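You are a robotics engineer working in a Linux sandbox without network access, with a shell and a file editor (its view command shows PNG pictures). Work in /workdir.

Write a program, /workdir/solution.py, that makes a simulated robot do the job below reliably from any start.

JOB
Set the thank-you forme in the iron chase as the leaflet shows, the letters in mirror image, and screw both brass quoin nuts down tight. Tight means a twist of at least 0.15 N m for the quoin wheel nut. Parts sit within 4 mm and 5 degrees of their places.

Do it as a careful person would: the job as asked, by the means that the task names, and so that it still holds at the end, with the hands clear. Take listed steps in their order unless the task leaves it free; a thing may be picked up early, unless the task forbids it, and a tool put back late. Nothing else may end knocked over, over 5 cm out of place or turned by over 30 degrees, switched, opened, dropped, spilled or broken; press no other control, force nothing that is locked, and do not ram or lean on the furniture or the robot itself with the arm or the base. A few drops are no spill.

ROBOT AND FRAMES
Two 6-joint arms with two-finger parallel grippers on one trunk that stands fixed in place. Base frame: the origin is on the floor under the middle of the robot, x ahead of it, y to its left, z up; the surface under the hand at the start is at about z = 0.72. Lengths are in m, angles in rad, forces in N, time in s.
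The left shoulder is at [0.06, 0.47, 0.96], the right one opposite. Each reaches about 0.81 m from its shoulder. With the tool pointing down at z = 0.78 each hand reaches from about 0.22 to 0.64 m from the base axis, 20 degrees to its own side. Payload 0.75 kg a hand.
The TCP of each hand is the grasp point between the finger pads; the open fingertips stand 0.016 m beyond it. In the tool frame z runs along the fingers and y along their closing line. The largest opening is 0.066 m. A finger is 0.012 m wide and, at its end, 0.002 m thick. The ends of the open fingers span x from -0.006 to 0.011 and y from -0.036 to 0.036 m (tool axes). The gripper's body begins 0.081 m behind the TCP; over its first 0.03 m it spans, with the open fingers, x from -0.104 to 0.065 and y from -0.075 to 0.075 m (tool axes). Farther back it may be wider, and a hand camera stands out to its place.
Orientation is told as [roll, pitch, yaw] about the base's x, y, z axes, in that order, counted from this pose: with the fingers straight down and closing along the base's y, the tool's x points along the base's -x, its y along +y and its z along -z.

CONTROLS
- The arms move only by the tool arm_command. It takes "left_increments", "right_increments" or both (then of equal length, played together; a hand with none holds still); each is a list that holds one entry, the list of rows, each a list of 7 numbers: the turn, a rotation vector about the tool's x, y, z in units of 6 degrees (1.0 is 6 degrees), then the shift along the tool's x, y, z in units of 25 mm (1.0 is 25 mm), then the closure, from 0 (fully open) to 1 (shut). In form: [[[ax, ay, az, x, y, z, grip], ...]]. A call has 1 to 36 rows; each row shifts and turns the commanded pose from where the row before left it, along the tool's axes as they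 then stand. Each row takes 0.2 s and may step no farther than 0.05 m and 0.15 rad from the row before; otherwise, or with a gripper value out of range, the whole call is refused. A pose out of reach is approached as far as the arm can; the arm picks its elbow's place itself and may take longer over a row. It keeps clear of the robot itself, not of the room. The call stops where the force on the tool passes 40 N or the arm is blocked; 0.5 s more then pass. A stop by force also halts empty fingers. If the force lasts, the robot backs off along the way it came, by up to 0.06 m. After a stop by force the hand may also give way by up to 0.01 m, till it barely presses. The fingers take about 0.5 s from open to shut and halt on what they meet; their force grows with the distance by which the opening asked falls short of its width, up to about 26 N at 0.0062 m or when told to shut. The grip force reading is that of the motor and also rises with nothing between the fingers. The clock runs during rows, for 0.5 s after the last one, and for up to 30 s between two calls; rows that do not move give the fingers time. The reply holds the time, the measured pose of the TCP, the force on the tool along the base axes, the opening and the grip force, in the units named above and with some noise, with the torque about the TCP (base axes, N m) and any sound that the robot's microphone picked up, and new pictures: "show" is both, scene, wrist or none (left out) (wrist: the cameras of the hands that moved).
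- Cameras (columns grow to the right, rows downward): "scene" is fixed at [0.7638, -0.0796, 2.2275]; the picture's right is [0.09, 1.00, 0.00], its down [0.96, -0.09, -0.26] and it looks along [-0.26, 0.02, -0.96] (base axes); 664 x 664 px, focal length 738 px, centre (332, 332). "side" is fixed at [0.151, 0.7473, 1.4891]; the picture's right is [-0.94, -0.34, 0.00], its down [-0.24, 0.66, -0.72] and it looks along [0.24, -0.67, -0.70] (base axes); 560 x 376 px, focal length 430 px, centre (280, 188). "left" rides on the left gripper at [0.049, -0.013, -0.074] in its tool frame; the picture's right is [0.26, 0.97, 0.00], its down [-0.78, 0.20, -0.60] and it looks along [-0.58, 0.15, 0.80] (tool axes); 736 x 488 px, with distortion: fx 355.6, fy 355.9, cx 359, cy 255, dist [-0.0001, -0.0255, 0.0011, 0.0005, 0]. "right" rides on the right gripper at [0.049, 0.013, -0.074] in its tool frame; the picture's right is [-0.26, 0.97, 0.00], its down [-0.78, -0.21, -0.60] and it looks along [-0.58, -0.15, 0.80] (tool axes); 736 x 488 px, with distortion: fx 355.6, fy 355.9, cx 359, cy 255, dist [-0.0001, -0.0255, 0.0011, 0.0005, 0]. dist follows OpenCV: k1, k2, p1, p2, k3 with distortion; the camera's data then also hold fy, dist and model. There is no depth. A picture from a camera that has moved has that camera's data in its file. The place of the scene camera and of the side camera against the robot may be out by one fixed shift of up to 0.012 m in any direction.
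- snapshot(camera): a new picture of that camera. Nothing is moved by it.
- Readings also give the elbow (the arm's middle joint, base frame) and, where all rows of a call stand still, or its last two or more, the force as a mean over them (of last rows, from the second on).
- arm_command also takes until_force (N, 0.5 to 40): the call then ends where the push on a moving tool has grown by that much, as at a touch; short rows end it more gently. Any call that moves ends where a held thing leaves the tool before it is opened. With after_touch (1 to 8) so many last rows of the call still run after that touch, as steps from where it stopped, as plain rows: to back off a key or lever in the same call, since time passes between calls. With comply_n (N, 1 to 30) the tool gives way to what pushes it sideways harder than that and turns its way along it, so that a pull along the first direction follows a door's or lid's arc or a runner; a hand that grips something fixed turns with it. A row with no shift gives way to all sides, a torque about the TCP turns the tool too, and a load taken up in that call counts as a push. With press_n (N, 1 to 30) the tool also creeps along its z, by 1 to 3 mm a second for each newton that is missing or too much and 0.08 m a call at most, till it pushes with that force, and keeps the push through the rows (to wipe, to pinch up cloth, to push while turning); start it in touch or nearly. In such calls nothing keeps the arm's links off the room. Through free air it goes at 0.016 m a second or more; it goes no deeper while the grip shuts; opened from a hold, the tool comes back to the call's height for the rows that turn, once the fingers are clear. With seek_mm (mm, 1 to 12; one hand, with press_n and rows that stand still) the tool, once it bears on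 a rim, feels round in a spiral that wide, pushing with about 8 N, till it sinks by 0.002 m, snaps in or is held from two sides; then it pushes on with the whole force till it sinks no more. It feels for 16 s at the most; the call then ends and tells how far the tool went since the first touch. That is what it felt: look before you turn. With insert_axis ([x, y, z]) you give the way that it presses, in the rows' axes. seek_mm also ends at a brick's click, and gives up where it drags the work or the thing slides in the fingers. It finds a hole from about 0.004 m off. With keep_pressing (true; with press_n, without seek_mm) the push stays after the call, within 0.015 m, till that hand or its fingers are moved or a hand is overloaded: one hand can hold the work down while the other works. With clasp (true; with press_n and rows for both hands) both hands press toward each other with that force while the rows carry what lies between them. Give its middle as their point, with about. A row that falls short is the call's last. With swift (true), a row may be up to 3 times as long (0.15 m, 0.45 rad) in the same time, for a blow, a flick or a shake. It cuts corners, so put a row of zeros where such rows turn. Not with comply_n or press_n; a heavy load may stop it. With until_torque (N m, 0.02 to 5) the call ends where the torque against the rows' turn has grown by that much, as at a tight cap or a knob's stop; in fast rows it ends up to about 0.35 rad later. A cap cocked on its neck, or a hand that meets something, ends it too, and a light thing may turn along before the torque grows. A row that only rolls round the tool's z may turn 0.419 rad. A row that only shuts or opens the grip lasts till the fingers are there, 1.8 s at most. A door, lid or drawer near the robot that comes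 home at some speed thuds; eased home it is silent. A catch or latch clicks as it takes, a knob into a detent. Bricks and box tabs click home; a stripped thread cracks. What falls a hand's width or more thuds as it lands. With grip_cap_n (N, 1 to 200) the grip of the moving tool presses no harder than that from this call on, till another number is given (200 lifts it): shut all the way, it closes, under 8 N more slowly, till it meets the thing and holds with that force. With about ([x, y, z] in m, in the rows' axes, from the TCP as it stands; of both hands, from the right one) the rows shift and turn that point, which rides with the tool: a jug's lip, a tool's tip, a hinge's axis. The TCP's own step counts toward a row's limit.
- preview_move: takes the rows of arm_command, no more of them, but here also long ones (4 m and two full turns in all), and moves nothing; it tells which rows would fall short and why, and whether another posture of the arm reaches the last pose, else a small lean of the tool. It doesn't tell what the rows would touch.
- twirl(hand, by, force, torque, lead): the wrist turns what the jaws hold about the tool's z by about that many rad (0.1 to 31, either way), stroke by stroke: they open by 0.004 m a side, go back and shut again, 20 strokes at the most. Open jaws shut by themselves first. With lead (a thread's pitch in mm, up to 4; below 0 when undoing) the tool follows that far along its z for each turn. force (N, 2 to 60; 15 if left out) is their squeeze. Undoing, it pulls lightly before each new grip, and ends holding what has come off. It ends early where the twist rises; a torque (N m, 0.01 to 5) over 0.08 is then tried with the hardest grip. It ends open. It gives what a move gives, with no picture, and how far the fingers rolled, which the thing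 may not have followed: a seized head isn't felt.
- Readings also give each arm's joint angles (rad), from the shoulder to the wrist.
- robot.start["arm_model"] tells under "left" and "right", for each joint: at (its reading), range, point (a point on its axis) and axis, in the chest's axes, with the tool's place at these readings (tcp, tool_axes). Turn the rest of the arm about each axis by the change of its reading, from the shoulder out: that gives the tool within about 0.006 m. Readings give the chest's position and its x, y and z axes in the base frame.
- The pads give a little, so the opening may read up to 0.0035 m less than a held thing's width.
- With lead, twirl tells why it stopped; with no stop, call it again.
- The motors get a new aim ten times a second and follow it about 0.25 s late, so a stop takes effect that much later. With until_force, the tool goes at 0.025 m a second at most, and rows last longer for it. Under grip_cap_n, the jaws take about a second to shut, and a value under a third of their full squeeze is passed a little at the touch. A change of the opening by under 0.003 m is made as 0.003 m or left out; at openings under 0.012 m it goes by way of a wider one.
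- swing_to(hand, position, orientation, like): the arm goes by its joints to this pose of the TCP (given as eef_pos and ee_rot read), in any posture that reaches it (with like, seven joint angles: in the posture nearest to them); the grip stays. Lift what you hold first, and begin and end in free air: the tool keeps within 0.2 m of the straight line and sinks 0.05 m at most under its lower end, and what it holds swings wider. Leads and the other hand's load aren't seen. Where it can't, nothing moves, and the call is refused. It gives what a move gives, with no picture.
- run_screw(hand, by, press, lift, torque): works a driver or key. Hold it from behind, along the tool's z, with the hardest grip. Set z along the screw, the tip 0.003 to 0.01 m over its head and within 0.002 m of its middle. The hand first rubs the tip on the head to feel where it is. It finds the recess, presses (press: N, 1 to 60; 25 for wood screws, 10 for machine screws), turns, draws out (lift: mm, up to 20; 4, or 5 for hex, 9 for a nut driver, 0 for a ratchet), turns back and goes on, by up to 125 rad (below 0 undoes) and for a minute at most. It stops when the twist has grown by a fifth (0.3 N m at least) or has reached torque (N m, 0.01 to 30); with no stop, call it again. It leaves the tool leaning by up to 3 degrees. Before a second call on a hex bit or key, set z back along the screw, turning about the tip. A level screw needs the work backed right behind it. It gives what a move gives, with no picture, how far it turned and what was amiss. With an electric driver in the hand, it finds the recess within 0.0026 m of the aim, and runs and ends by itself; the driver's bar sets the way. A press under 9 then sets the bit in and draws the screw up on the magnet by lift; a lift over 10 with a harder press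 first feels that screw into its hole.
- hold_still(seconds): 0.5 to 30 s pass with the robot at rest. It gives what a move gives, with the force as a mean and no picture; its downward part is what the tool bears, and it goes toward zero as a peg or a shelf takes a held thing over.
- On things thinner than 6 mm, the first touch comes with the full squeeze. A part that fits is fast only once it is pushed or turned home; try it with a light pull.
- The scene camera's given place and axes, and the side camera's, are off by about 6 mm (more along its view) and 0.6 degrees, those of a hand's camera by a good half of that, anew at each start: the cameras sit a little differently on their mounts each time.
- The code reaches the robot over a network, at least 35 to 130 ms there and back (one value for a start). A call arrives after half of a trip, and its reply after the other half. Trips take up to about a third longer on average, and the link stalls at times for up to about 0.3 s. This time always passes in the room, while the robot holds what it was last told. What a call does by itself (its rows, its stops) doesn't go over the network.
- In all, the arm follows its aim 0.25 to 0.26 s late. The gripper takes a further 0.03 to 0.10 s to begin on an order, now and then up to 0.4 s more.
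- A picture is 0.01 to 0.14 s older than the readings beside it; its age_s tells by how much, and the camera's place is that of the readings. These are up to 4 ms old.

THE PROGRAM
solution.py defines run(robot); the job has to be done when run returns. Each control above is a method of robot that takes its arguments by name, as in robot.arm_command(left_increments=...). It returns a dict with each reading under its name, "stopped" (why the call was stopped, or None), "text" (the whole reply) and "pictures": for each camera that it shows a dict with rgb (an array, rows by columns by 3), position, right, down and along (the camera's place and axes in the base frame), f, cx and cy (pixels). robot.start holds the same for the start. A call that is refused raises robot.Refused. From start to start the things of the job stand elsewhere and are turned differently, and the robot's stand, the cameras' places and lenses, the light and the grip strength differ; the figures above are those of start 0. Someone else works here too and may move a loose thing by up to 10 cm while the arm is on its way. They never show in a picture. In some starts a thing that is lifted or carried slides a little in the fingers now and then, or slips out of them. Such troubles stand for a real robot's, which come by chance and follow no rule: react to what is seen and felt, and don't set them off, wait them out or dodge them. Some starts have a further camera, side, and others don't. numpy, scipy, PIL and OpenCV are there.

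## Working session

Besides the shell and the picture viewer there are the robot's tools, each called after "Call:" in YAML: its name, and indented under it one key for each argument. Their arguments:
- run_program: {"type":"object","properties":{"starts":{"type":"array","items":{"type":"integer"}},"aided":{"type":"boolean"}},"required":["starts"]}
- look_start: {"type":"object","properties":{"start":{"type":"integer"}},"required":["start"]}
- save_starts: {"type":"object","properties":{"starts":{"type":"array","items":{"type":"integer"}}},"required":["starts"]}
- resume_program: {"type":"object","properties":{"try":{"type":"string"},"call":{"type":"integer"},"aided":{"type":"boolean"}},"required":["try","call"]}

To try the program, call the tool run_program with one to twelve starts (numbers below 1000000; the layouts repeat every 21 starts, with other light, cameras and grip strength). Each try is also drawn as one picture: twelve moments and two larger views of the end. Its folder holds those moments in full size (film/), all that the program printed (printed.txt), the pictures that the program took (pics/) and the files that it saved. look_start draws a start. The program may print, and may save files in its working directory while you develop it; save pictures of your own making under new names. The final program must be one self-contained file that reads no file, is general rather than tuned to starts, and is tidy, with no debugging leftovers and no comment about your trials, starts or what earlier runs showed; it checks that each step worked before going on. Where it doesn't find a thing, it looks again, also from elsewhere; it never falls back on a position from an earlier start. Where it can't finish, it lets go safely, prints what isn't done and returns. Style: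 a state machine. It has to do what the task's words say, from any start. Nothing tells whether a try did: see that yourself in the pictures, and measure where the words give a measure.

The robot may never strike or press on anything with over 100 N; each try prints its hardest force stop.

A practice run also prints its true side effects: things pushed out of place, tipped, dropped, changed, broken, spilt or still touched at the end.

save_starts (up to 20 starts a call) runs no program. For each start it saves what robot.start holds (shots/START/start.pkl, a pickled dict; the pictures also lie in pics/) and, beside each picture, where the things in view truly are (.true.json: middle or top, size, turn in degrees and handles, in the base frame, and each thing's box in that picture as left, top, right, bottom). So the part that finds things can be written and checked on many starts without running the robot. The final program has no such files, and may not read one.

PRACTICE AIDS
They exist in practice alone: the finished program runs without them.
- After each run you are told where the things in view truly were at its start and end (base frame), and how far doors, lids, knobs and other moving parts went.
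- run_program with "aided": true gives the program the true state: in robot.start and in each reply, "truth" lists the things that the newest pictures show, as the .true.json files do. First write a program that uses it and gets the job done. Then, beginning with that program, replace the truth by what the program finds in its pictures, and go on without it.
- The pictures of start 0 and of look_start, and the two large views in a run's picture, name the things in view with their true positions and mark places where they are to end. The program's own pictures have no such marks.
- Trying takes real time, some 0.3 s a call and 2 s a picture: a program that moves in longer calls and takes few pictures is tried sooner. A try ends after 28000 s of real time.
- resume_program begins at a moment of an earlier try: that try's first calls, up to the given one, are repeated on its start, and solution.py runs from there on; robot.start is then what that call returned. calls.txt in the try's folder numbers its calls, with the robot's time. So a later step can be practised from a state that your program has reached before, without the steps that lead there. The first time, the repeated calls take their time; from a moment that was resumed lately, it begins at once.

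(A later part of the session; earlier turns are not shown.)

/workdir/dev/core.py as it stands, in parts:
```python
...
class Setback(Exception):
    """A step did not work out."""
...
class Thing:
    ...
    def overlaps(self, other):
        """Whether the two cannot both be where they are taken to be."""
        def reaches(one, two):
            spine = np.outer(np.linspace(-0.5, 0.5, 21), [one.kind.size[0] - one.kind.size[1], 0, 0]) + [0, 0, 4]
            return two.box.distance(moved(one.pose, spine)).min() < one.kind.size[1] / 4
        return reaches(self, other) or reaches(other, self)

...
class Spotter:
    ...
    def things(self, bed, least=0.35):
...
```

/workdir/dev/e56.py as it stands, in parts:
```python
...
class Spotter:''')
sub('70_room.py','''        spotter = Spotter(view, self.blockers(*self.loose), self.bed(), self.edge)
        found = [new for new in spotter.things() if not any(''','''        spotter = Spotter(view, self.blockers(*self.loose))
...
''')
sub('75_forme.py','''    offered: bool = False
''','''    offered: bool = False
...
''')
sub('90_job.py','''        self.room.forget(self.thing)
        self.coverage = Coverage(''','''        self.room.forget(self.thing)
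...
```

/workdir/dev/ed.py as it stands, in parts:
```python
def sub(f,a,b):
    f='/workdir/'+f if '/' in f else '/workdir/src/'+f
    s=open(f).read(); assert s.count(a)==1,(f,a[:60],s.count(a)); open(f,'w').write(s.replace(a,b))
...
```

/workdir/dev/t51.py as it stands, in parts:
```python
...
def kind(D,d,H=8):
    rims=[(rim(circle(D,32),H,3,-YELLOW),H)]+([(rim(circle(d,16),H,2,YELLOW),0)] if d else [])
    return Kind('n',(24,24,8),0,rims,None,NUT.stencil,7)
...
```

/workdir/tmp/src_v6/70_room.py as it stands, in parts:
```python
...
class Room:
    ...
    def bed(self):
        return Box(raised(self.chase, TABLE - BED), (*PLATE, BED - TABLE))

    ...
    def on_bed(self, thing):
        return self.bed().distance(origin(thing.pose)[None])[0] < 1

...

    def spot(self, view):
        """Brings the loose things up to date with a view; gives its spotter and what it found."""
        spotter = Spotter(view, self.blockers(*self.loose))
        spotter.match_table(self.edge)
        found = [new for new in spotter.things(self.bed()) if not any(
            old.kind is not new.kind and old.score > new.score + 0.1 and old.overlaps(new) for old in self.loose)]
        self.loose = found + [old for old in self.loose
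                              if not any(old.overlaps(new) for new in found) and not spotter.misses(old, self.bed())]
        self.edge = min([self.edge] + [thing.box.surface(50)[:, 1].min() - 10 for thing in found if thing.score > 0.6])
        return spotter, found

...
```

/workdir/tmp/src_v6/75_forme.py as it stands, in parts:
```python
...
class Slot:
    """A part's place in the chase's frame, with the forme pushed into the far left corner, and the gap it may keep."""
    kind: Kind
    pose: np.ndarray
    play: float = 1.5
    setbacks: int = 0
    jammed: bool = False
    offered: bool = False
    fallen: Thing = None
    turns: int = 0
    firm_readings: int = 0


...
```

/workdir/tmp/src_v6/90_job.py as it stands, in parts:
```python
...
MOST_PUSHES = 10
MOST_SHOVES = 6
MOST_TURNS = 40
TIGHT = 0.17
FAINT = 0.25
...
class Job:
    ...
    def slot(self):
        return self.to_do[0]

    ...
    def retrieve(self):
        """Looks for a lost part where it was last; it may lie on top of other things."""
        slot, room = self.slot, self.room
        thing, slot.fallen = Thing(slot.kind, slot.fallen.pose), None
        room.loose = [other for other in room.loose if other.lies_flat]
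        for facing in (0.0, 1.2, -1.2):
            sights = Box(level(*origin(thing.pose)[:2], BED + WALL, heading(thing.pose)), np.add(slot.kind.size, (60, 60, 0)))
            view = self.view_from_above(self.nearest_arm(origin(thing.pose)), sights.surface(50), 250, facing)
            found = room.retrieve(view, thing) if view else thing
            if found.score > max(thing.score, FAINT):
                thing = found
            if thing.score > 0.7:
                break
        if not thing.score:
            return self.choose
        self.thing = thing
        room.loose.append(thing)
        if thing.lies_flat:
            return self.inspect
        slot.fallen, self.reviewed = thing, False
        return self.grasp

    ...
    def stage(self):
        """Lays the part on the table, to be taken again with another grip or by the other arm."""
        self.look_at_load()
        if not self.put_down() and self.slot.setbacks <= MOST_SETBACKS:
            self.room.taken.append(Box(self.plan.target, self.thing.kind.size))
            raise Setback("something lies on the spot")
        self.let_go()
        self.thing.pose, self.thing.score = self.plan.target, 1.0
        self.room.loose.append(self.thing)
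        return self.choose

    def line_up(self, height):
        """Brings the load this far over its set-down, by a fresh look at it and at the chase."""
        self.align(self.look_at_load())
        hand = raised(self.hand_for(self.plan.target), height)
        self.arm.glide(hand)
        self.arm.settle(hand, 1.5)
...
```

```bash
cd /workdir/dev; export OMP_NUM_THREADS=1 OPENBLAS_NUM_THREADS=1; cat ed.py build.py; python - <<'E'
from ed import *
sub('70_room.py','''        found = [new for new in spotter.things(self.bed()) if not any(
            old.kind is not new.kind and old.score > new.score + 0.1 and old.overlaps(new) for old in self.loose)]
''','''        found = [new for new in spotter.things(self.bed()) if self.credits(new)]
''')
sub('70_room.py','''    def spot(self, view):
''','''    def credits(self, new):
        """Whether a find is to be believed. On the bed it has to show well: the sides of set type look like letters."""
        outdone = any(old.kind is not new.kind and old.score > new.score + 0.1 and old.overlaps(new) for old in self.loose)
        return not outdone and (new.score > 0.55 or not self.on_bed(new))

    def spot(self, view):
''')
sub('90_job.py','''            if found.score > max(thing.score, FAINT):''','''            if found.score > max(thing.score, FAINT if slot.kind.size[0] > 100 else 0.45):''')
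sub('90_job.py','''        self.room.loose.append(self.thing)
        return self.choose

    def line_up''','''        self.room.loose.append(self.thing)
        self.slot.stagings += 1
        if self.slot.stagings > MOST_STAGINGS:
            self.room.loose = [thing for thing in self.room.loose if not self.room.on_bed(thing)]
            raise Setback("no grip leads into the slot")
        return self.choose

    def line_up''')
sub('90_job.py','MOST_SHOVES = 6\n','MOST_SHOVES = 6\nMOST_STAGINGS = 4\n')
sub('75_forme.py','    setbacks: int = 0\n','    setbacks: int = 0\n    stagings: int = 0\n')
E
python build.py hook.py opt_full.py; timeout 500 python mock.py 10 | tail -5
```

```text
def sub(f,a,b):
    f='/workdir/'+f if '/' in f else '/workdir/src/'+f
    s=open(f).read(); assert s.count(a)==1,(f,a[:60],s.count(a)); open(f,'w').write(s.replace(a,b))
def between(f,a,b,new):
    """Replaces from a up to (not including) b."""
    f='/workdir/'+f if '/' in f else '/workdir/src/'+f
    s=open(f).read(); assert s.count(a)==1,(f,a[:60],s.count(a)); i=s.index(a); j=s.index(b,i+1) if b else len(s); open(f,'w').write(s[:i]+new+s[j:])
import glob,sys
def core(): return '\n\n'.join(open(f).read().strip('\n')+'\n' for f in sorted(glob.glob('/workdir/src/*.py')))
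if __name__=='__main__':
    s=core()
    open('/workdir/dev/core.py','w').write(s)
    if len(sys.argv)>1:
        for f in sys.argv[1:]:
            if f!='final': s+='\n\n'+open('/workdir/dev/'+f).read()
        open('/workdir/solution.py','w').write(s)
grasp: no way to take it
grasp: no way to take it
Not done: reglet, heart, U, O, Y, heart, wide furniture, narrow furniture, quoin, quoin, nut, nut
to do 12
sim time 868 [('nar', np.float64(0.4)), ('wid', np.float64(0.7)), ('K', np.float64(0.3)), ('N', np.float64(0.3)), ('A', np.float64(0.3)), ('H', np.float64(0.2)), ('T', np.float64(0.1)), ('reg', np.float64(574.1)), ('hea', np.float64(178.3)), ('U', np.float64(276.8)), ('O', np.float64(206.5)), ('Y', np.float64(490.1)), ('hea', np.float64(288.1)), ('wid', np.float64(122.7)), ('nar', np.float64(159.8)), ('quo', np.float64(382.3)), ('quo', np.float64(260.2)), ('nut', np.float64(401.5)), ('nut', np.float64(506.4))]
```

```bash
cd /workdir/dev; export OMP_NUM_THREADS=1 OPENBLAS_NUM_THREADS=1; cat mock.py | head -80; (timeout 500 python mock.py 11 | tail -4 | cut -c1-300)
```

```text
"""Crude stand-in for the robot: catches exceptions and logic slips only."""
import sys,os,json,glob,pickle
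sys.path.insert(0,'/workdir/dev')
from fake import *
from common import load
COL={'wide furniture':(190,165,125),'narrow furniture':(92,70,61),'reglet':(170,70,66),'quoin':(170,170,172),'nut':(175,145,75)}
class Mock:
    class Refused(Exception): pass
    def __init__(s,i,seed=0,slip=0):
        s.st=load(i); s.rs=np.random.default_rng(seed); v=View(s.st['pictures']['scene']); s.slip=slip
        s.room=Room(); s.room.chase=find_chase(v)[0]@level(4,-3,0,.01); s.leaf=find_leaflet(v)[0]; s.room.leaflet=leaflet_box(s.leaf)
        T=json.load(open(glob.glob(f'/workdir/shots/{i}/pics/*scene.true.json')[0])); T=T if isinstance(T,list) else [x for x in T.values() if isinstance(x,list)][0]
        s.things=s.room.loose=true_things(T)
        need=[x.kind for x in forme()]+[BLOCKS['E'],BLOCKS['L']]
        for t in s.things: need.remove(t.kind)
        for k in need:
            while True:
                t=Thing(k,level(s.rs.uniform(260,620),s.rs.uniform(-600,600),TABLE,s.rs.uniform(-3,3)))
                if clearance(t.box.surface(8)[None],s.room.obstacles()+[s.room.bed()])[0]>25: s.things.append(t); break
        h=Holder(); h.start=s.st; s.A={k:Arm(h,k) for k in SHOULDERS}; s.t=0
        for a in s.A.values(): a.errors[:6]=s.rs.normal(size=6)*[.01,.004,.004,.03,.03,.03]; a.held=None; a.cmd=a.reading; a.noise=0
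        s.start=s.reply(list(SHOULDERS))
    def draw(s,a):
        p=dict(s.st['pictures'][a.side]); v=View(p,a.pose@a.mount); K=2; im=np.full((488*K,736*K,3),128,np.uint8)
        def poly(P,c):
            P=np.concatenate([np.linspace(x,y,6)[:-1] for x,y in zip(P,np.roll(P,-1,0))])
            if ((P-v.eye)@v.pose[:3,2]).min()>15: cv2.fillPoly(im,[np.round(((v.project(P)+.5)*K-.5)*4).astype(np.int32)],c,shift=2)
        def prism(T,C,z0,z1,c):
            lo,hi=(moved(T,np.c_[C,np.full(len(C),z)]) for z in (z0,z1))
            for i in range(len(C)): poly(np.array([lo[i-1],lo[i],hi[i],hi[i-1]]),tuple(int(x*.75) for x in c))
            poly(hi,c)
        prism(s.room.bed().pose,rectangle(*PLATE),0,6,(150,150,150)); items=[]
        for w in s.room.walls(): items.append((w,lambda w=w:prism(w.pose,rectangle(*w.size[:2]),0,14,(55,55,58))))
        for w in s.room.studs(): items.append((Box(raised(w.pose,14),(8,8,8)),lambda w=w:prism(w.pose,circle(8,10),14,22,(200,200,200))))
        def part(t):
            k=t.kind; flat=lambda C,z,c:poly(moved(t.pose,np.c_[C,np.full(len(C),z)]),c)
            if k.name in BLOCKS:
                prism(t.pose,rectangle(*k.size[:2]),0,20,(170,132,86)); f,*hs=(np.array(q,float)[::-1,::-1]*[1,-1] for q in GLYPHS[k.name][1:])
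                prism(t.pose,f,20,23,(110,30,35) if k.name=='heart' else (45,40,38)); [flat(h,23,(170,132,86)) for h in hs]
            else:
                prism(t.pose,circle(24,20) if k is NUT else rectangle(*k.size[:2]),0,k.size[2],COL[k.name])
                if k in (NUT,QUOIN): flat(circle(9,16),k.size[2],(40,40,40))
        items+=[(t.box,lambda t=t:part(t)) for t in s.things]
        for b,f in sorted(items,key=lambda x:(round(origin(x[0].pose)[2]+x[0].size[2])//4,-x[0].distance(v.eye[None])[0])): f()
        for h in finger_hulls(a.opening): cv2.fillConvexPoly(im,cv2.convexHull(np.round(v.project(moved(a.pose,h))*K).astype(np.int32)),(20,20,20))
        p['rgb']=np.clip(cv2.resize(im,(736,488),interpolation=cv2.INTER_AREA)+s.rs.normal(0,1,(488,736,1)),0,255).astype(np.uint8); return p
    def reply(s,show=()):
        r=dict(time_s=s.t,stopped=None,text='',pictures={k:s.draw(s.A[k]) for k in show})
        for k,a in s.A.items():
            P=forward(k,a.joints); r.update({k+'_eef_pos':origin(P)/1000,k+'_ee_rot':Rotation.from_matrix((P@DOWN)[:3,:3]).as_euler('xyz'),k+'_grip_width':a.opening/1000,k+'_contact_force':[0,0,3],k+'_ft_torque':[0,0,getattr(a,'tq',0)],k+'_joint angles':[0]*7})
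        if show: r['truth']=[dict(name=t.kind.name,centre=origin(t.pose@shift(0,0,7))/1000,foot_top_z=[origin(t.pose)[2]/1000],yaw=np.degrees(heading(t.pose))) for t in s.things]
        return r
    def snapshot(s,camera): return dict(pictures={'scene':s.st['pictures']['scene']})
    def drop(s,a):
        t=a.held; a.held=None; inside=(np.abs(moved(inverse(s.room.chase),origin(t.pose)[None])[0,:2])<110).all()
        t.pose=level(*origin(t.pose)[:2],(BED if inside else TABLE),heading(t.pose))
    def shove(s,t,d,depth=0):
        old=t.pose; t.pose=shift(*d,0)@t.pose; P=t.box.surface(3)+[0,0,1]; P=P[P[:,2]<origin(t.pose)[2]+5]
        ok=clearance(P[None],s.room.walls())[0]>-.1
        for o in s.things:
            if ok and o is not t and length(origin(o.pose-t.pose))<130 and o.box.distance(P).min()<-.3 and o.box.distance(P-[*d,0]).min()>o.box.distance(P).min()+.1: ok=depth<6 and s.shove(o,d,depth+1)
        if not ok:
            e=wrap(heading(old)-heading(s.room.chase),np.pi/2); t.pose=shift(*d*(abs(e)>.003)*.6,0)@old@turn(2,-np.clip(e,-.006,.006))
        return ok
    def row(s,a,g):
        q=backward(a.side,a.cmd); d=q-a.lead(q,0)-a.joints; fr=a.lead(q,1)-a.lead(q,0); step=np.sign(d)*np.maximum(np.abs(d)-fr,0)
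        tip=tip_of(a.pose); a.joints=a.joints+step+(step!=0)*s.rs.normal(size=6)*.0008; move=tip_of(a.pose)-tip; want=66*(1-g)
        a.tq=0
        if a.held and a.held.kind is NUT:
            t=a.held; loc=origin(inverse(s.room.chase)@a.pose@a.rel); st=min(STUDS,key=lambda x:length(loc[:2]-x))
            if not hasattr(t,'h') and length(loc[:2]-st)<2 and loc[2]<22.5: t.h=8.; t.st=st
            if hasattr(t,'h'):
                t.h=max(0,t.h-step[5]*1.25/6.28); t.pose=s.room.chase@shift(*t.st,14+t.h); a.tq=.4*(t.h==0)
                if want>a.opening+2.5: a.held=None; a.opening=want
                elif move[2]>1.5 and abs(step[5])<.02: a.joints=a.joints-step
                return
        if a.held:
            a.held.pose=a.pose@a.rel
            if want>a.opening+2.5 or (s.rs.random()<s.slip and length(move)>8): s.drop(a); a.opening=want
            return
```

Call:
run_program:
  starts: [100,101,102,103,104,105,106,107,108,109,110,111]

```text
start 100: the program ran to its end; ended at 3271 s after 1572 calls; force stops 0; side effects: none; picture: runs/025_start100/film.png
truly, at the start (base frame, m): wood letter o block middle [0.51, 0.41, 0.732], turned -91.0 degrees; wood letter t block middle [0.389, 0.226, 0.732], turned -22.0 degrees; wood heart ornament middle [0.465, 0.16, 0.732], turned -78.0 degrees; wood letter n block middle [0.318, -0.069, 0.732], turned -146.0 degrees; wood letter u block middle [0.305, 0.278, 0.732], turned -87.0 degrees; wood letter k block middle [0.304, 0.091, 0.732], turned -17.0 degrees; wood letter a block middle [0.281, 0.021, 0.732], turned 76.0 degrees; wood heart ornament middle [0.296, 0.381, 0.732], turned -79.0 degrees; wood letter h block middle [0.374, 0.137, 0.732], turned 12.0 degrees; wood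 letter y block middle [0.695, 0.418, 0.732], turned -76.0 degrees; wide furniture block middle [0.412, -0.251, 0.727], turned 50.0 degrees; wide furniture block middle [0.672, -0.321, 0.727], turned -41.0 degrees; narrow furniture block middle [0.562, -0.437, 0.727], turned -117.0 degrees; narrow furniture block middle [0.524, -0.555, 0.727], turned 116.0 degrees; reglet strip middle [0.327, -0.405, 0.727], turned -8.0 degrees; quoin bar middle [0.311, -0.148, 0.727], turned -2.0 degrees
truly, at the end (base frame, m): wood letter o block middle [0.517, -0.011, 0.738], turned -90.0 degrees; wood letter t block middle [0.571, -0.07, 0.738], turned -90.0 degrees; wood heart ornament middle [0.517, 0.047, 0.738], turned -90.0 degrees; wood letter n block middle [0.571, 0.019, 0.738], turned -90.0 degrees; wood letter u block middle [0.517, 0.019, 0.738], turned -90.0 degrees; wood letter k block middle [0.571, 0.048, 0.738], turned -90.0 degrees; wood letter a block middle [0.571, -0.012, 0.738], turned -90.0 degrees; wood heart ornament middle [0.517, -0.069, 0.738], turned -90.0 degrees; wood letter h block middle [0.571, -0.043, 0.738], turned -90.0 degrees; wood letter y block middle [0.517, -0.041, 0.738], turned -90.0 degrees; wide furniture block middle [0.483, -0.011, 0.733], turned 90.0 degrees; wide furniture block middle [0.606, -0.011, 0.733], turned 90.0 degrees; narrow furniture block middle [0.544, -0.091, 0.733], turned 90.0 degrees; narrow furniture block middle [0.544, 0.069, 0.733], turned -90.0 degrees; reglet strip middle [0.544, -0.011, 0.733], turned -90.0 degrees; quoin bar middle [0.455, -0.011, 0.733], turned 90.0 degrees
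grasp: the part has turned in the fingers
set_down: the part has turned in the fingers
nudge: the part does not go into its slot
grasp: the K is not where it was
nudge: the part does not go into its slot
grasp: the part has turned in the fingers
grasp: no way to take it
grasp: no way to take it
inspect: the narrow furniture is not where it was
to do 0

start 101: the program ran to its end; ended at 2966 s after 1402 calls; force stops 0; side effects: none; picture: runs/025_start101/film.png
truly, at the start (base frame, m): wood letter o block middle [0.522, 0.371, 0.732], turned 4.0 degrees; wood letter t block middle [0.467, 0.176, 0.732], turned -3.0 degrees; wood heart ornament middle [0.306, 0.089, 0.732], turned -99.0 degrees; wood letter n block middle [0.523, 0.287, 0.732], turned -71.0 degrees; wood letter u block middle [0.297, -0.026, 0.732], turned 70.0 degrees; wood letter k block middle [0.607, 0.367, 0.732], turned 6.0 degrees; wood letter a block middle [0.567, 0.216, 0.732], turned -118.0 degrees; wood heart ornament middle [0.318, 0.171, 0.732], turned 116.0 degrees; wood letter h block middle [0.401, 0.182, 0.732], turned 133.0 degrees; wood letter y block middle [0.274, 0.456, 0.732], turned 127.0 degrees; wide furniture block middle [0.263, -0.142, 0.727], turned 35.0 degrees; wide furniture block middle [0.365, -0.305, 0.727], turned -157.0 degrees; narrow furniture block middle [0.583, -0.488, 0.727], turned -57.0 degrees; narrow furniture block middle [0.397, -0.517, 0.727], turned 15.0 degrees; reglet strip middle [0.626, -0.389, 0.727], turned 14.0 degrees; quoin bar middle [0.508, -0.32, 0.727], turned -91.0 degrees
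truly, at the end (base frame, m): wood letter o block middle [0.467, -0.061, 0.738], turned 90.0 degrees; wood letter t block middle [0.521, -0.12, 0.738], turned -90.0 degrees; wood heart ornament middle [0.467, -0.119, 0.738], turned -90.0 degrees; wood letter n block middle [0.521, -0.031, 0.738], turned -90.0 degrees; wood letter u block middle [0.467, -0.031, 0.738], turned -90.0 degrees; wood letter k block middle [0.521, -0.002, 0.738], turned -90.0 degrees; wood letter a block middle [0.521, -0.062, 0.738], turned -90.0 degrees; wood heart ornament middle [0.467, -0.003, 0.738], turned -90.0 degrees; wood letter h block middle [0.521, -0.093, 0.738], turned -90.0 degrees; wood letter y block middle [0.467, -0.091, 0.738], turned -90.0 degrees; wide furniture block middle [0.433, -0.061, 0.733], turned -90.0 degrees; wide furniture block middle [0.556, -0.061, 0.733], turned 90.0 degrees; narrow furniture block middle [0.494, 0.019, 0.733], turned -90.0 degrees; narrow furniture block middle [0.494, -0.141, 0.733], turned 90.0 degrees; reglet strip middle [0.494, -0.061, 0.733], turned -90.0 degrees; quoin bar middle [0.405, -0.063, 0.733], turned -90.0 degrees
grasp: no way to take it
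grasp: stopped in row 6 (right hand): the held thing left the tool; the commanded pose is now the measured one
recover: the narrow furniture is not where it was
grasp: the part has turned in the fingers
to do 0

start 102: the program ran to its end; ended at 2706 s after 1302 calls; force stops 0; side effects: none; picture: runs/025_start102/film.png
truly, at the start (base frame, m): wood letter o block middle [0.399, 0.478, 0.732], turned 152.0 degrees; wood letter t block middle [0.327, 0.068, 0.732], turned -49.0 degrees; wood heart ornament middle [0.542, 0.169, 0.732], turned -117.0 degrees; wood letter n block middle [0.532, 0.451, 0.732], turned 91.0 degrees; wood letter u block middle [0.407, 0.213, 0.732], turned -51.0 degrees; wood letter k block middle [0.481, 0.189, 0.732], turned -12.0 degrees; wood letter a block middle [0.576, 0.231, 0.732], turned -117.0 degrees; wood heart ornament middle [0.539, 0.361, 0.732], turned 160.0 degrees; wood letter h block middle [0.215, 0.39, 0.732], turned -180.0 degrees; wood letter y block middle [0.331, 0.232, 0.732], turned -97.0 degrees; wide furniture block middle [0.334, -0.338, 0.727], turned -102.0 degrees; wide furniture block middle [0.453, -0.349, 0.727], turned 144.0 degrees; narrow furniture block middle [0.415, -0.486, 0.727], turned -82.0 degrees; narrow furniture block middle [0.443, -0.539, 0.727], turned -85.0 degrees; reglet strip middle [0.273, -0.132, 0.727], turned 151.0 degrees; quoin bar middle [0.437, -0.616, 0.727], turned 19.0 degrees
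truly, at the end (base frame, m): wood letter o block middle [0.467, -0.061, 0.738], turned 90.0 degrees; wood letter t block middle [0.521, -0.12, 0.738], turned -90.0 degrees; wood heart ornament middle [0.467, -0.119, 0.738], turned -90.0 degrees; wood letter n block middle [0.521, -0.031, 0.738], turned 90.0 degrees; wood letter u block middle [0.467, -0.031, 0.738], turned -90.0 degrees; wood letter k block middle [0.521, -0.002, 0.738], turned -90.0 degrees; wood letter a block middle [0.521, -0.062, 0.738], turned -90.0 degrees; wood heart ornament middle [0.467, -0.003, 0.738], turned -90.0 degrees; wood letter h block middle [0.521, -0.093, 0.738], turned 90.0 degrees; wood letter y block middle [0.467, -0.091, 0.738], turned -90.0 degrees; wide furniture block middle [0.556, -0.061, 0.733], turned -90.0 degrees; wide furniture block middle [0.431, -0.061, 0.733], turned 90.0 degrees; narrow furniture block middle [0.494, -0.141, 0.733], turned -90.0 degrees; narrow furniture block middle [0.494, 0.019, 0.733], turned 90.0 degrees; reglet strip middle [0.494, -0.061, 0.733], turned -90.0 degrees; quoin bar middle [0.479, -0.163, 0.733], turned 1.0 degrees
grasp: the nut is not where it was
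to do 0

start 103: the program ran to its end; ended at 2922 s after 1413 calls; force stops 0; side effects: none; picture: runs/025_start103/film.png
truly, at the start (base frame, m): wood letter o block middle [0.293, 0.081, 0.732], turned -146.0 degrees; wood letter t block middle [0.354, 0.074, 0.732], turned -18.0 degrees; wood heart ornament middle [0.375, 0.159, 0.732], turned -139.0 degrees; wood letter n block middle [0.372, 0.278, 0.732], turned -75.0 degrees; wood letter u block middle [0.642, 0.483, 0.732], turned -79.0 degrees; wood letter k block middle [0.448, 0.177, 0.732], turned 26.0 degrees; wood letter a block middle [0.532, 0.366, 0.732], turned 40.0 degrees; wood heart ornament middle [0.419, 0.503, 0.732], turned 131.0 degrees; wood letter h block middle [0.354, 0.502, 0.732], turned 158.0 degrees; wood letter y block middle [0.49, 0.271, 0.732], turned 48.0 degrees; wide furniture block middle [0.297, -0.14, 0.727], turned 104.0 degrees; wide furniture block middle [0.534, -0.286, 0.727], turned -92.0 degrees; narrow furniture block middle [0.606, -0.456, 0.727], turned -93.0 degrees; narrow furniture block middle [0.617, -0.559, 0.727], turned 127.0 degrees; reglet strip middle [0.519, -0.397, 0.727], turned -14.0 degrees; quoin bar middle [0.343, -0.385, 0.727], turned -116.0 degrees
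truly, at the end (base frame, m): wood letter o block middle [0.517, -0.011, 0.738], turned 90.0 degrees; wood letter t block middle [0.571, -0.07, 0.738], turned -90.0 degrees; wood heart ornament middle [0.517, 0.047, 0.738], turned -90.0 degrees; wood letter n block middle [0.571, 0.019, 0.738], turned -90.0 degrees; wood letter u block middle [0.517, 0.019, 0.738], turned -90.0 degrees; wood letter k block middle [0.571, 0.048, 0.738], turned -90.0 degrees; wood letter a block middle [0.571, -0.012, 0.738], turned -90.0 degrees; wood heart ornament middle [0.517, -0.069, 0.738], turned -90.0 degrees; wood letter h block middle [0.571, -0.043, 0.738], turned 90.0 degrees; wood letter y block middle [0.517, -0.041, 0.738], turned -90.0 degrees; wide furniture block middle [0.606, -0.011, 0.733], turned 90.0 degrees; wide furniture block middle [0.482, -0.011, 0.733], turned -90.0 degrees; narrow furniture block middle [0.544, -0.091, 0.733], turned -90.0 degrees; narrow furniture block middle [0.544, 0.069, 0.733], turned -90.0 degrees; reglet strip middle [0.544, -0.011, 0.733], turned -90.0 degrees; quoin bar middle [0.454, -0.012, 0.733], turned -90.0 degrees
set_down: the part has turned in the fingers
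set_down: the part does not get down to the bed
grasp: stopped in row 6 (left hand): the held thing left the tool; the commanded pose is now the measured one
recover: the nut is not where it was
to do 0

start 104: the program ran to its end; ended at 3148 s after 1510 calls; force stops 1, the hardest at 40 N; side effects: none; picture: runs/025_start104/film.png
truly, at the start (base frame, m): wood letter o block middle [0.352, -0.099, 0.732], turned -27.0 degrees; wood letter t block middle [0.645, 0.458, 0.732], turned 3.0 degrees; wood heart ornament middle [0.431, 0.409, 0.732], turned -99.0 degrees; wood letter n block middle [0.346, 0.014, 0.732], turned 30.0 degrees; wood letter u block middle [0.563, 0.225, 0.732], turned 1.0 degrees; wood letter k block middle [0.558, 0.306, 0.732], turned 143.0 degrees; wood letter a block middle [0.46, 0.219, 0.732], turned -110.0 degrees; wood heart ornament middle [0.441, 0.281, 0.732], turned 112.0 degrees; wood letter h block middle [0.337, 0.106, 0.732], turned 75.0 degrees; wood letter y block middle [0.468, 0.162, 0.732], turned -80.0 degrees; wide furniture block middle [0.31, -0.198, 0.727], turned 16.0 degrees; wide furniture block middle [0.507, -0.299, 0.727], turned -97.0 degrees; narrow furniture block middle [0.315, -0.388, 0.727], turned 35.0 degrees; narrow furniture block middle [0.491, -0.453, 0.727], turned -71.0 degrees; reglet strip middle [0.667, -0.455, 0.727], turned 123.0 degrees; quoin bar middle [0.562, -0.286, 0.727], turned -89.0 degrees
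truly, at the end (base frame, m): wood letter o block middle [0.517, -0.011, 0.738], turned -90.0 degrees; wood letter t block middle [0.571, -0.07, 0.738], turned -90.0 degrees; wood heart ornament middle [0.517, -0.069, 0.738], turned -90.0 degrees; wood letter n block middle [0.571, 0.019, 0.738], turned 90.0 degrees; wood letter u block middle [0.517, 0.019, 0.738], turned -90.0 degrees; wood letter k block middle [0.571, 0.048, 0.738], turned -90.0 degrees; wood letter a block middle [0.571, -0.012, 0.738], turned -90.0 degrees; wood heart ornament middle [0.517, 0.047, 0.738], turned -90.0 degrees; wood letter h block middle [0.571, -0.043, 0.738], turned 90.0 degrees; wood letter y block middle [0.517, -0.041, 0.738], turned -90.0 degrees; wide furniture block middle [0.606, -0.011, 0.733], turned -90.0 degrees; wide furniture block middle [0.482, -0.011, 0.733], turned -90.0 degrees; narrow furniture block middle [0.544, 0.069, 0.733], turned 90.0 degrees; narrow furniture block middle [0.544, -0.091, 0.733], turned -90.0 degrees; reglet strip middle [0.544, -0.011, 0.733], turned -90.0 degrees; quoin bar middle [0.455, -0.012, 0.733], turned 90.0 degrees
carry: stopped in row 6 (left hand): the held thing left the tool; the commanded pose is now the measured one
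recover: the narrow furniture is not where it was
nudge: the part does not go into its slot
nudge: the part does not go into its slot
start_nut: stopped in row 4 (left hand): the force on the tool passed its limit at 40 N (the readings are from after the stop); the commanded pose is now the measured one
to do 0

start 105: the program ran to its end; ended at 2630 s after 1215 calls; force stops 0; side effects: none; picture: runs/025_start105/film.png
truly, at the start (base frame, m): wood letter o block middle [0.328, 0.155, 0.732], turned 169.0 degrees; wood letter t block middle [0.44, 0.419, 0.732], turned -59.0 degrees; wood heart ornament middle [0.538, 0.243, 0.732], turned -84.0 degrees; wood letter n block middle [0.418, 0.153, 0.732], turned -64.0 degrees; wood letter u block middle [0.304, -0.067, 0.732], turned 99.0 degrees; wood letter k block middle [0.533, 0.168, 0.732], turned -148.0 degrees; wood letter a block middle [0.461, 0.332, 0.732], turned -92.0 degrees; wood heart ornament middle [0.544, 0.322, 0.732], turned 86.0 degrees; wood letter h block middle [0.452, 0.083, 0.732], turned -80.0 degrees; wood letter y block middle [0.535, 0.474, 0.732], turned 93.0 degrees; wide furniture block middle [0.276, -0.18, 0.727], turned 84.0 degrees; wide furniture block middle [0.631, -0.345, 0.727], turned -8.0 degrees; narrow furniture block middle [0.388, -0.36, 0.727], turned 130.0 degrees; narrow furniture block middle [0.637, -0.455, 0.727], turned 32.0 degrees; reglet strip middle [0.342, -0.585, 0.727], turned 170.0 degrees; quoin bar middle [0.503, -0.351, 0.727], turned -90.0 degrees
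truly, at the end (base frame, m): wood letter o block middle [0.467, -0.061, 0.738], turned 90.0 degrees; wood letter t block middle [0.521, -0.12, 0.738], turned -90.0 degrees; wood heart ornament middle [0.467, -0.119, 0.738], turned -90.0 degrees; wood letter n block middle [0.521, -0.031, 0.738], turned -90.0 degrees; wood letter u block middle [0.467, -0.031, 0.738], turned -90.0 degrees; wood letter k block middle [0.521, -0.002, 0.738], turned -90.0 degrees; wood letter a block middle [0.521, -0.062, 0.738], turned -90.0 degrees; wood heart ornament middle [0.467, -0.003, 0.738], turned -90.0 degrees; wood letter h block middle [0.521, -0.093, 0.738], turned -90.0 degrees; wood letter y block middle [0.467, -0.091, 0.738], turned -90.0 degrees; wide furniture block middle [0.556, -0.061, 0.733], turned 90.0 degrees; wide furniture block middle [0.433, -0.061, 0.733], turned 90.0 degrees; narrow furniture block middle [0.494, 0.019, 0.733], turned -90.0 degrees; narrow furniture block middle [0.494, -0.141, 0.733], turned 90.0 degrees; reglet strip middle [0.494, -0.061, 0.733], turned 90.0 degrees; quoin bar middle [0.481, -0.163, 0.733], turned 0.0 degrees
to do 0

start 106: the program ran to its end; ended at 2702 s after 1326 calls; force stops 0; side effects: none; picture: runs/025_start106/film.png
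truly, at the start (base frame, m): wood letter o block middle [0.641, -0.174, 0.732], turned 14.0 degrees; wood letter t block middle [0.333, 0.167, 0.732], turned -97.0 degrees; wood heart ornament middle [0.448, 0.441, 0.732], turned -57.0 degrees; wood letter n block middle [0.292, 0.064, 0.732], turned -102.0 degrees; wood letter u block middle [0.429, 0.154, 0.732], turned 115.0 degrees; wood letter k block middle [0.294, -0.132, 0.732], turned 42.0 degrees; wood letter a block middle [0.435, 0.375, 0.732], turned 76.0 degrees; wood heart ornament middle [0.346, 0.374, 0.732], turned 18.0 degrees; wood letter h block middle [0.523, 0.341, 0.732], turned -146.0 degrees; wood letter y block middle [0.623, 0.428, 0.732], turned -175.0 degrees; wide furniture block middle [0.326, -0.32, 0.727], turned 95.0 degrees; wide furniture block middle [0.418, -0.359, 0.727], turned 96.0 degrees; narrow furniture block middle [0.627, -0.478, 0.727], turned -88.0 degrees; narrow furniture block middle [0.511, -0.592, 0.727], turned 101.0 degrees; reglet strip middle [0.707, -0.365, 0.727], turned -129.0 degrees; quoin bar middle [0.506, -0.323, 0.727], turned -94.0 degrees
truly, at the end (base frame, m): wood letter o block middle [0.467, -0.061, 0.738], turned 90.0 degrees; wood letter t block middle [0.521, -0.12, 0.738], turned -90.0 degrees; wood heart ornament middle [0.472, -0.119, 0.738], turned -90.0 degrees; wood letter n block middle [0.521, -0.031, 0.738], turned -90.0 degrees; wood letter u block middle [0.467, -0.031, 0.738], turned -90.0 degrees; wood letter k block middle [0.521, -0.002, 0.738], turned -90.0 degrees; wood letter a block middle [0.521, -0.062, 0.738], turned -90.0 degrees; wood heart ornament middle [0.467, -0.003, 0.738], turned -90.0 degrees;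 wood letter h block middle [0.521, -0.093, 0.738], turned 90.0 degrees; wood letter y block middle [0.467, -0.091, 0.738], turned -90.0 degrees; wide furniture block middle [0.556, -0.061, 0.733], turned 90.0 degrees; wide furniture block middle [0.433, -0.061, 0.733], turned 90.0 degrees; narrow furniture block middle [0.494, -0.141, 0.733], turned -90.0 degrees; narrow furniture block middle [0.494, 0.019, 0.733], turned -90.0 degrees; reglet strip middle [0.494, -0.026, 0.742], turned -90.0 degrees; quoin bar middle [0.404, -0.062, 0.733], turned -90.0 degrees
grasp: the part does not show under the hand
inspect: the K is not where it was
to do 0

start 107: the program ran to its end; ended at 2715 s after 1262 calls; force stops 0; side effects: none; picture: runs/025_start107/film.png
truly, at the start (base frame, m): wood letter o block middle [0.481, 0.079, 0.732], turned 88.0 degrees; wood letter t block middle [0.479, 0.153, 0.732], turned 140.0 degrees; wood heart ornament middle [0.498, 0.221, 0.732], turned -123.0 degrees; wood letter n block middle [0.305, 0.004, 0.732], turned 45.0 degrees; wood letter u block middle [0.291, -0.093, 0.732], turned 159.0 degrees; wood letter k block middle [0.577, 0.307, 0.732], turned -21.0 degrees; wood letter a block middle [0.255, 0.291, 0.732], turned -143.0 degrees; wood heart ornament middle [0.59, 0.223, 0.732], turned -62.0 degrees; wood letter h block middle [0.644, 0.459, 0.732], turned -166.0 degrees; wood letter y block middle [0.517, 0.334, 0.732], turned 89.0 degrees; wide furniture block middle [0.304, -0.334, 0.727], turned -93.0 degrees; wide furniture block middle [0.586, -0.642, 0.727], turned 169.0 degrees; narrow furniture block middle [0.433, -0.513, 0.727], turned -93.0 degrees; narrow furniture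 block middle [0.369, -0.454, 0.727], turned -93.0 degrees; reglet strip middle [0.35, -0.596, 0.727], turned 150.0 degrees; quoin bar middle [0.479, -0.322, 0.727], turned 54.0 degrees
truly, at the end (base frame, m): wood letter o block middle [0.467, -0.061, 0.738], turned 90.0 degrees; wood letter t block middle [0.521, -0.12, 0.738], turned -90.0 degrees; wood heart ornament middle [0.467, -0.119, 0.738], turned -90.0 degrees; wood letter n block middle [0.521, -0.031, 0.738], turned 90.0 degrees; wood letter u block middle [0.467, -0.031, 0.738], turned -90.0 degrees; wood letter k block middle [0.521, -0.002, 0.738], turned -90.0 degrees; wood letter a block middle [0.521, -0.062, 0.738], turned -90.0 degrees; wood heart ornament middle [0.467, -0.003, 0.738], turned -90.0 degrees; wood letter h block middle [0.521, -0.093, 0.738], turned -90.0 degrees; wood letter y block middle [0.467, -0.091, 0.738], turned -90.0 degrees; wide furniture block middle [0.433, -0.061, 0.733], turned -90.0 degrees; wide furniture block middle [0.556, -0.061, 0.733], turned -90.0 degrees; narrow furniture block middle [0.494, 0.019, 0.733], turned 90.0 degrees; narrow furniture block middle [0.494, -0.141, 0.733], turned 90.0 degrees; reglet strip middle [0.494, -0.061, 0.733], turned 90.0 degrees; quoin bar middle [0.405, -0.062, 0.733], turned 90.0 degrees
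to do 0

start 108: the program ran to its end; ended at 2974 s after 1434 calls; force stops 0; side effects: none; picture: runs/025_start108/film.png
truly, at the start (base frame, m): wood letter o block middle [0.357, 0.397, 0.732], turned -16.0 degrees; wood letter t block middle [0.562, 0.378, 0.732], turned 121.0 degrees; wood heart ornament middle [0.281, 0.199, 0.732], turned -127.0 degrees; wood letter n block middle [0.38, 0.318, 0.732], turned -64.0 degrees; wood letter u block middle [0.246, 0.37, 0.732], turned 139.0 degrees; wood letter k block middle [0.479, 0.408, 0.732], turned -114.0 degrees; wood letter a block middle [0.392, 0.589, 0.732], turned 129.0 degrees; wood heart ornament middle [0.584, 0.479, 0.732], turned -11.0 degrees; wood letter h block middle [0.625, 0.355, 0.732], turned 88.0 degrees; wood letter y block middle [0.272, 0.462, 0.732], turned -113.0 degrees; wide furniture block middle [0.401, -0.117, 0.727], turned -8.0 degrees; wide furniture block middle [0.289, 0.006, 0.727], turned 38.0 degrees; narrow furniture block middle [0.301, -0.391, 0.727], turned 53.0 degrees; narrow furniture block middle [0.686, -0.34, 0.727], turned 108.0 degrees; reglet strip middle [0.409, -0.255, 0.727], turned -51.0 degrees; quoin bar middle [0.597, -0.042, 0.727], turned -167.0 degrees
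truly, at the end (base frame, m): wood letter o block middle [0.467, 0.139, 0.738], turned -90.0 degrees; wood letter t block middle [0.521, 0.08, 0.738], turned -90.0 degrees; wood heart ornament middle [0.467, 0.081, 0.738], turned -90.0 degrees; wood letter n block middle [0.521, 0.169, 0.738], turned -90.0 degrees; wood letter u block middle [0.467, 0.169, 0.738], turned -90.0 degrees; wood letter k block middle [0.521, 0.198, 0.738], turned -90.0 degrees; wood letter a block middle [0.521, 0.138, 0.738], turned -90.0 degrees; wood heart ornament middle [0.467, 0.197, 0.738], turned -90.0 degrees; wood letter h block middle [0.521, 0.107, 0.738], turned 90.0 degrees; wood letter y block middle [0.467, 0.109, 0.738], turned -90.0 degrees; wide furniture block middle [0.556, 0.139, 0.733], turned -90.0 degrees; wide furniture block middle [0.433, 0.139, 0.733], turned -90.0 degrees; narrow furniture block middle [0.494, 0.058, 0.733], turned -90.0 degrees; narrow furniture block middle [0.494, 0.219, 0.733], turned -90.0 degrees; reglet strip middle [0.494, 0.139, 0.733], turned -90.0 degrees; quoin bar middle [0.405, 0.138, 0.733], turned -90.0 degrees
grasp: the part does not show under the hand
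grasp: stopped in row 7 (right hand): the held thing left the tool; the commanded pose is now the measured one
recover: the quoin is not where it was
grasp: the fingers do not get down beside the part
to do 0

start 109: the program ran to its end; ended at 2897 s after 1303 calls; force stops 0; side effects: none; picture: runs/025_start109/film.png
truly, at the start (base frame, m): wood letter o block middle [0.329, -0.01, 0.732], turned -111.0 degrees; wood letter t block middle [0.201, 0.087, 0.732], turned 93.0 degrees; wood heart ornament middle [0.53, 0.239, 0.732], turned 120.0 degrees; wood letter n block middle [0.465, 0.365, 0.732], turned -143.0 degrees; wood letter u block middle [0.317, 0.061, 0.732], turned 152.0 degrees; wood letter k block middle [0.468, 0.434, 0.732], turned -69.0 degrees; wood letter a block middle [0.312, 0.303, 0.732], turned -58.0 degrees; wood heart ornament middle [0.621, 0.236, 0.732], turned 6.0 degrees; wood letter h block middle [0.323, 0.413, 0.732], turned -58.0 degrees; wood letter y block middle [0.649, 0.426, 0.732], turned -180.0 degrees; wide furniture block middle [0.298, -0.288, 0.727], turned -59.0 degrees; wide furniture block middle [0.435, -0.325, 0.727], turned -89.0 degrees; narrow furniture block middle [0.348, -0.511, 0.727], turned 88.0 degrees; narrow furniture block middle [0.354, -0.568, 0.727], turned 87.0 degrees; reglet strip middle [0.468, -0.623, 0.727], turned 0.0 degrees; quoin bar middle [0.307, -0.413, 0.727], turned -166.0 degrees
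truly, at the end (base frame, m): wood letter o block middle [0.467, -0.061, 0.738], turned 90.0 degrees; wood letter t block middle [0.521, -0.12, 0.738], turned -90.0 degrees; wood heart ornament middle [0.467, -0.119, 0.738], turned -90.0 degrees; wood letter n block middle [0.521, -0.031, 0.738], turned 90.0 degrees; wood letter u block middle [0.467, -0.031, 0.738], turned -90.0 degrees; wood letter k block middle [0.521, -0.002, 0.738], turned -90.0 degrees; wood letter a block middle [0.521, -0.062, 0.738], turned -90.0 degrees; wood heart ornament middle [0.467, -0.003, 0.738], turned -90.0 degrees; wood letter h block middle [0.521, -0.093, 0.738], turned 90.0 degrees; wood letter y block middle [0.467, -0.091, 0.738], turned -90.0 degrees; wide furniture block middle [0.556, -0.061, 0.733], turned -90.0 degrees; wide furniture block middle [0.432, -0.061, 0.733], turned -90.0 degrees; narrow furniture block middle [0.494, 0.019, 0.733], turned -90.0 degrees; narrow furniture block middle [0.494, -0.141, 0.733], turned -90.0 degrees; reglet strip middle [0.494, -0.061, 0.733], turned -90.0 degrees; quoin bar middle [0.48, -0.163, 0.733], turned -180.0 degrees
to do 0

start 110: the program ran to its end; ended at 2108 s after 952 calls; force stops 0; side effects: none; picture: runs/025_start110/film.png
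truly, at the start (base frame, m): wood letter o block middle [0.299, 0.023, 0.732], turned 158.0 degrees; wood letter t block middle [0.313, 0.118, 0.732], turned 39.0 degrees; wood heart ornament middle [0.313, 0.457, 0.732], turned 15.0 degrees; wood letter n block middle [0.446, 0.261, 0.732], turned 97.0 degrees; wood letter u block middle [0.355, 0.244, 0.732], turned 119.0 degrees; wood letter k block middle [0.493, 0.362, 0.732], turned -49.0 degrees; wood letter a block middle [0.617, 0.5, 0.732], turned -144.0 degrees; wood heart ornament middle [0.585, 0.348, 0.732], turned -174.0 degrees; wood letter h block middle [0.235, 0.253, 0.732], turned -146.0 degrees; wood letter y block middle [0.314, 0.329, 0.732], turned 34.0 degrees; wide furniture block middle [0.34, -0.286, 0.727], turned 125.0 degrees; wide furniture block middle [0.631, -0.214, 0.727], turned -86.0 degrees; narrow furniture block middle [0.45, -0.394, 0.727], turned -86.0 degrees; narrow furniture block middle [0.586, -0.471, 0.727], turned 15.0 degrees; reglet strip middle [0.26, -0.093, 0.727], turned 156.0 degrees; quoin bar middle [0.466, -0.262, 0.727], turned -121.0 degrees
truly, at the end (base frame, m): wood letter o block middle [0.467, 0.039, 0.738], turned 90.0 degrees; wood letter t block middle [0.521, -0.02, 0.738], turned -90.0 degrees; wood heart ornament middle [0.467, -0.019, 0.738], turned -90.0 degrees; wood letter n block middle [0.521, 0.069, 0.738], turned 90.0 degrees; wood letter u block middle [0.467, 0.069, 0.738], turned -90.0 degrees; wood letter k block middle [0.521, 0.098, 0.738], turned -90.0 degrees; wood letter a block middle [0.521, 0.038, 0.738], turned -90.0 degrees; wood heart ornament middle [0.467, 0.097, 0.738], turned -90.0 degrees; wood letter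 h block middle [0.521, 0.007, 0.738], turned -90.0 degrees; wood letter y block middle [0.467, 0.009, 0.738], turned -90.0 degrees; wide furniture block middle [0.433, 0.039, 0.733], turned -90.0 degrees; wide furniture block middle [0.556, 0.039, 0.733], turned 90.0 degrees; narrow furniture block middle [0.494, 0.119, 0.733], turned -90.0 degrees; narrow furniture block middle [0.494, -0.041, 0.733], turned 90.0 degrees; reglet strip middle [0.494, 0.039, 0.733], turned 90.0 degrees; quoin bar middle [0.466, -0.262, 0.727], turned -121.0 degrees
grasp: the fingers do not get down beside the part
nudge: the narrow furniture is not where it was
grasp: no way to take it
inspect: the narrow furniture is not where it was
inspect: the narrow furniture is not where it was
inspect: the narrow furniture is not where it was
inspect: the narrow furniture is not where it was
inspect: the narrow furniture is not where it was
inspect: the narrow furniture is not where it was
inspect: the narrow furniture is not where it was
Not done: narrow furniture, quoin, quoin, nut, nut
to do 5

start 111: the program ran to its end; ended at 3079 s after 1419 calls; force stops 0; side effects: none; picture: runs/025_start111/film.png
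truly, at the start (base frame, m): wood letter o block middle [0.299, 0.109, 0.732], turned -95.0 degrees; wood letter t block middle [0.539, 0.281, 0.732], turned -125.0 degrees; wood heart ornament middle [0.376, 0.363, 0.732], turned -135.0 degrees; wood letter n block middle [0.397, 0.441, 0.732], turned -179.0 degrees; wood letter u block middle [0.635, 0.347, 0.732], turned 161.0 degrees; wood letter k block middle [0.626, 0.243, 0.732], turned -85.0 degrees; wood letter a block middle [0.286, 0.47, 0.732], turned -164.0 degrees; wood heart ornament middle [0.522, 0.208, 0.732], turned 46.0 degrees; wood letter h block middle [0.372, 0.224, 0.732], turned 11.0 degrees; wood letter y block middle [0.536, 0.476, 0.732], turned -167.0 degrees; wide furniture block middle [0.43, -0.324, 0.727], turned 96.0 degrees; wide furniture block middle [0.298, -0.039, 0.727], turned -83.0 degrees; narrow furniture block middle [0.431, -0.473, 0.727], turned 80.0 degrees; narrow furniture block middle [0.731, -0.394, 0.727], turned -59.0 degrees; reglet strip middle [0.712, -0.27, 0.727], turned -142.0 degrees; quoin bar middle [0.515, -0.319, 0.727], turned -72.0 degrees
truly, at the end (base frame, m): wood letter o block middle [0.517, -0.011, 0.738], turned -90.0 degrees; wood letter t block middle [0.571, -0.07, 0.738], turned -90.0 degrees; wood heart ornament middle [0.517, -0.069, 0.738], turned -90.0 degrees; wood letter n block middle [0.571, 0.019, 0.738], turned -90.0 degrees; wood letter u block middle [0.517, 0.019, 0.738], turned -90.0 degrees; wood letter k block middle [0.571, 0.048, 0.738], turned -90.0 degrees; wood letter a block middle [0.571, -0.012, 0.738], turned -90.0 degrees; wood heart ornament middle [0.517, 0.047, 0.738], turned -90.0 degrees; wood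 letter h block middle [0.571, -0.043, 0.738], turned -90.0 degrees; wood letter y block middle [0.517, -0.041, 0.738], turned -90.0 degrees; wide furniture block middle [0.483, -0.011, 0.733], turned 90.0 degrees; wide furniture block middle [0.606, -0.011, 0.733], turned -90.0 degrees; narrow furniture block middle [0.544, -0.091, 0.733], turned -90.0 degrees; narrow furniture block middle [0.544, 0.069, 0.733], turned -90.0 degrees; reglet strip middle [0.544, -0.011, 0.733], turned -90.0 degrees; quoin bar middle [0.455, -0.012, 0.733], turned 90.0 degrees
grasp: the part does not show under the hand
to do 0
```

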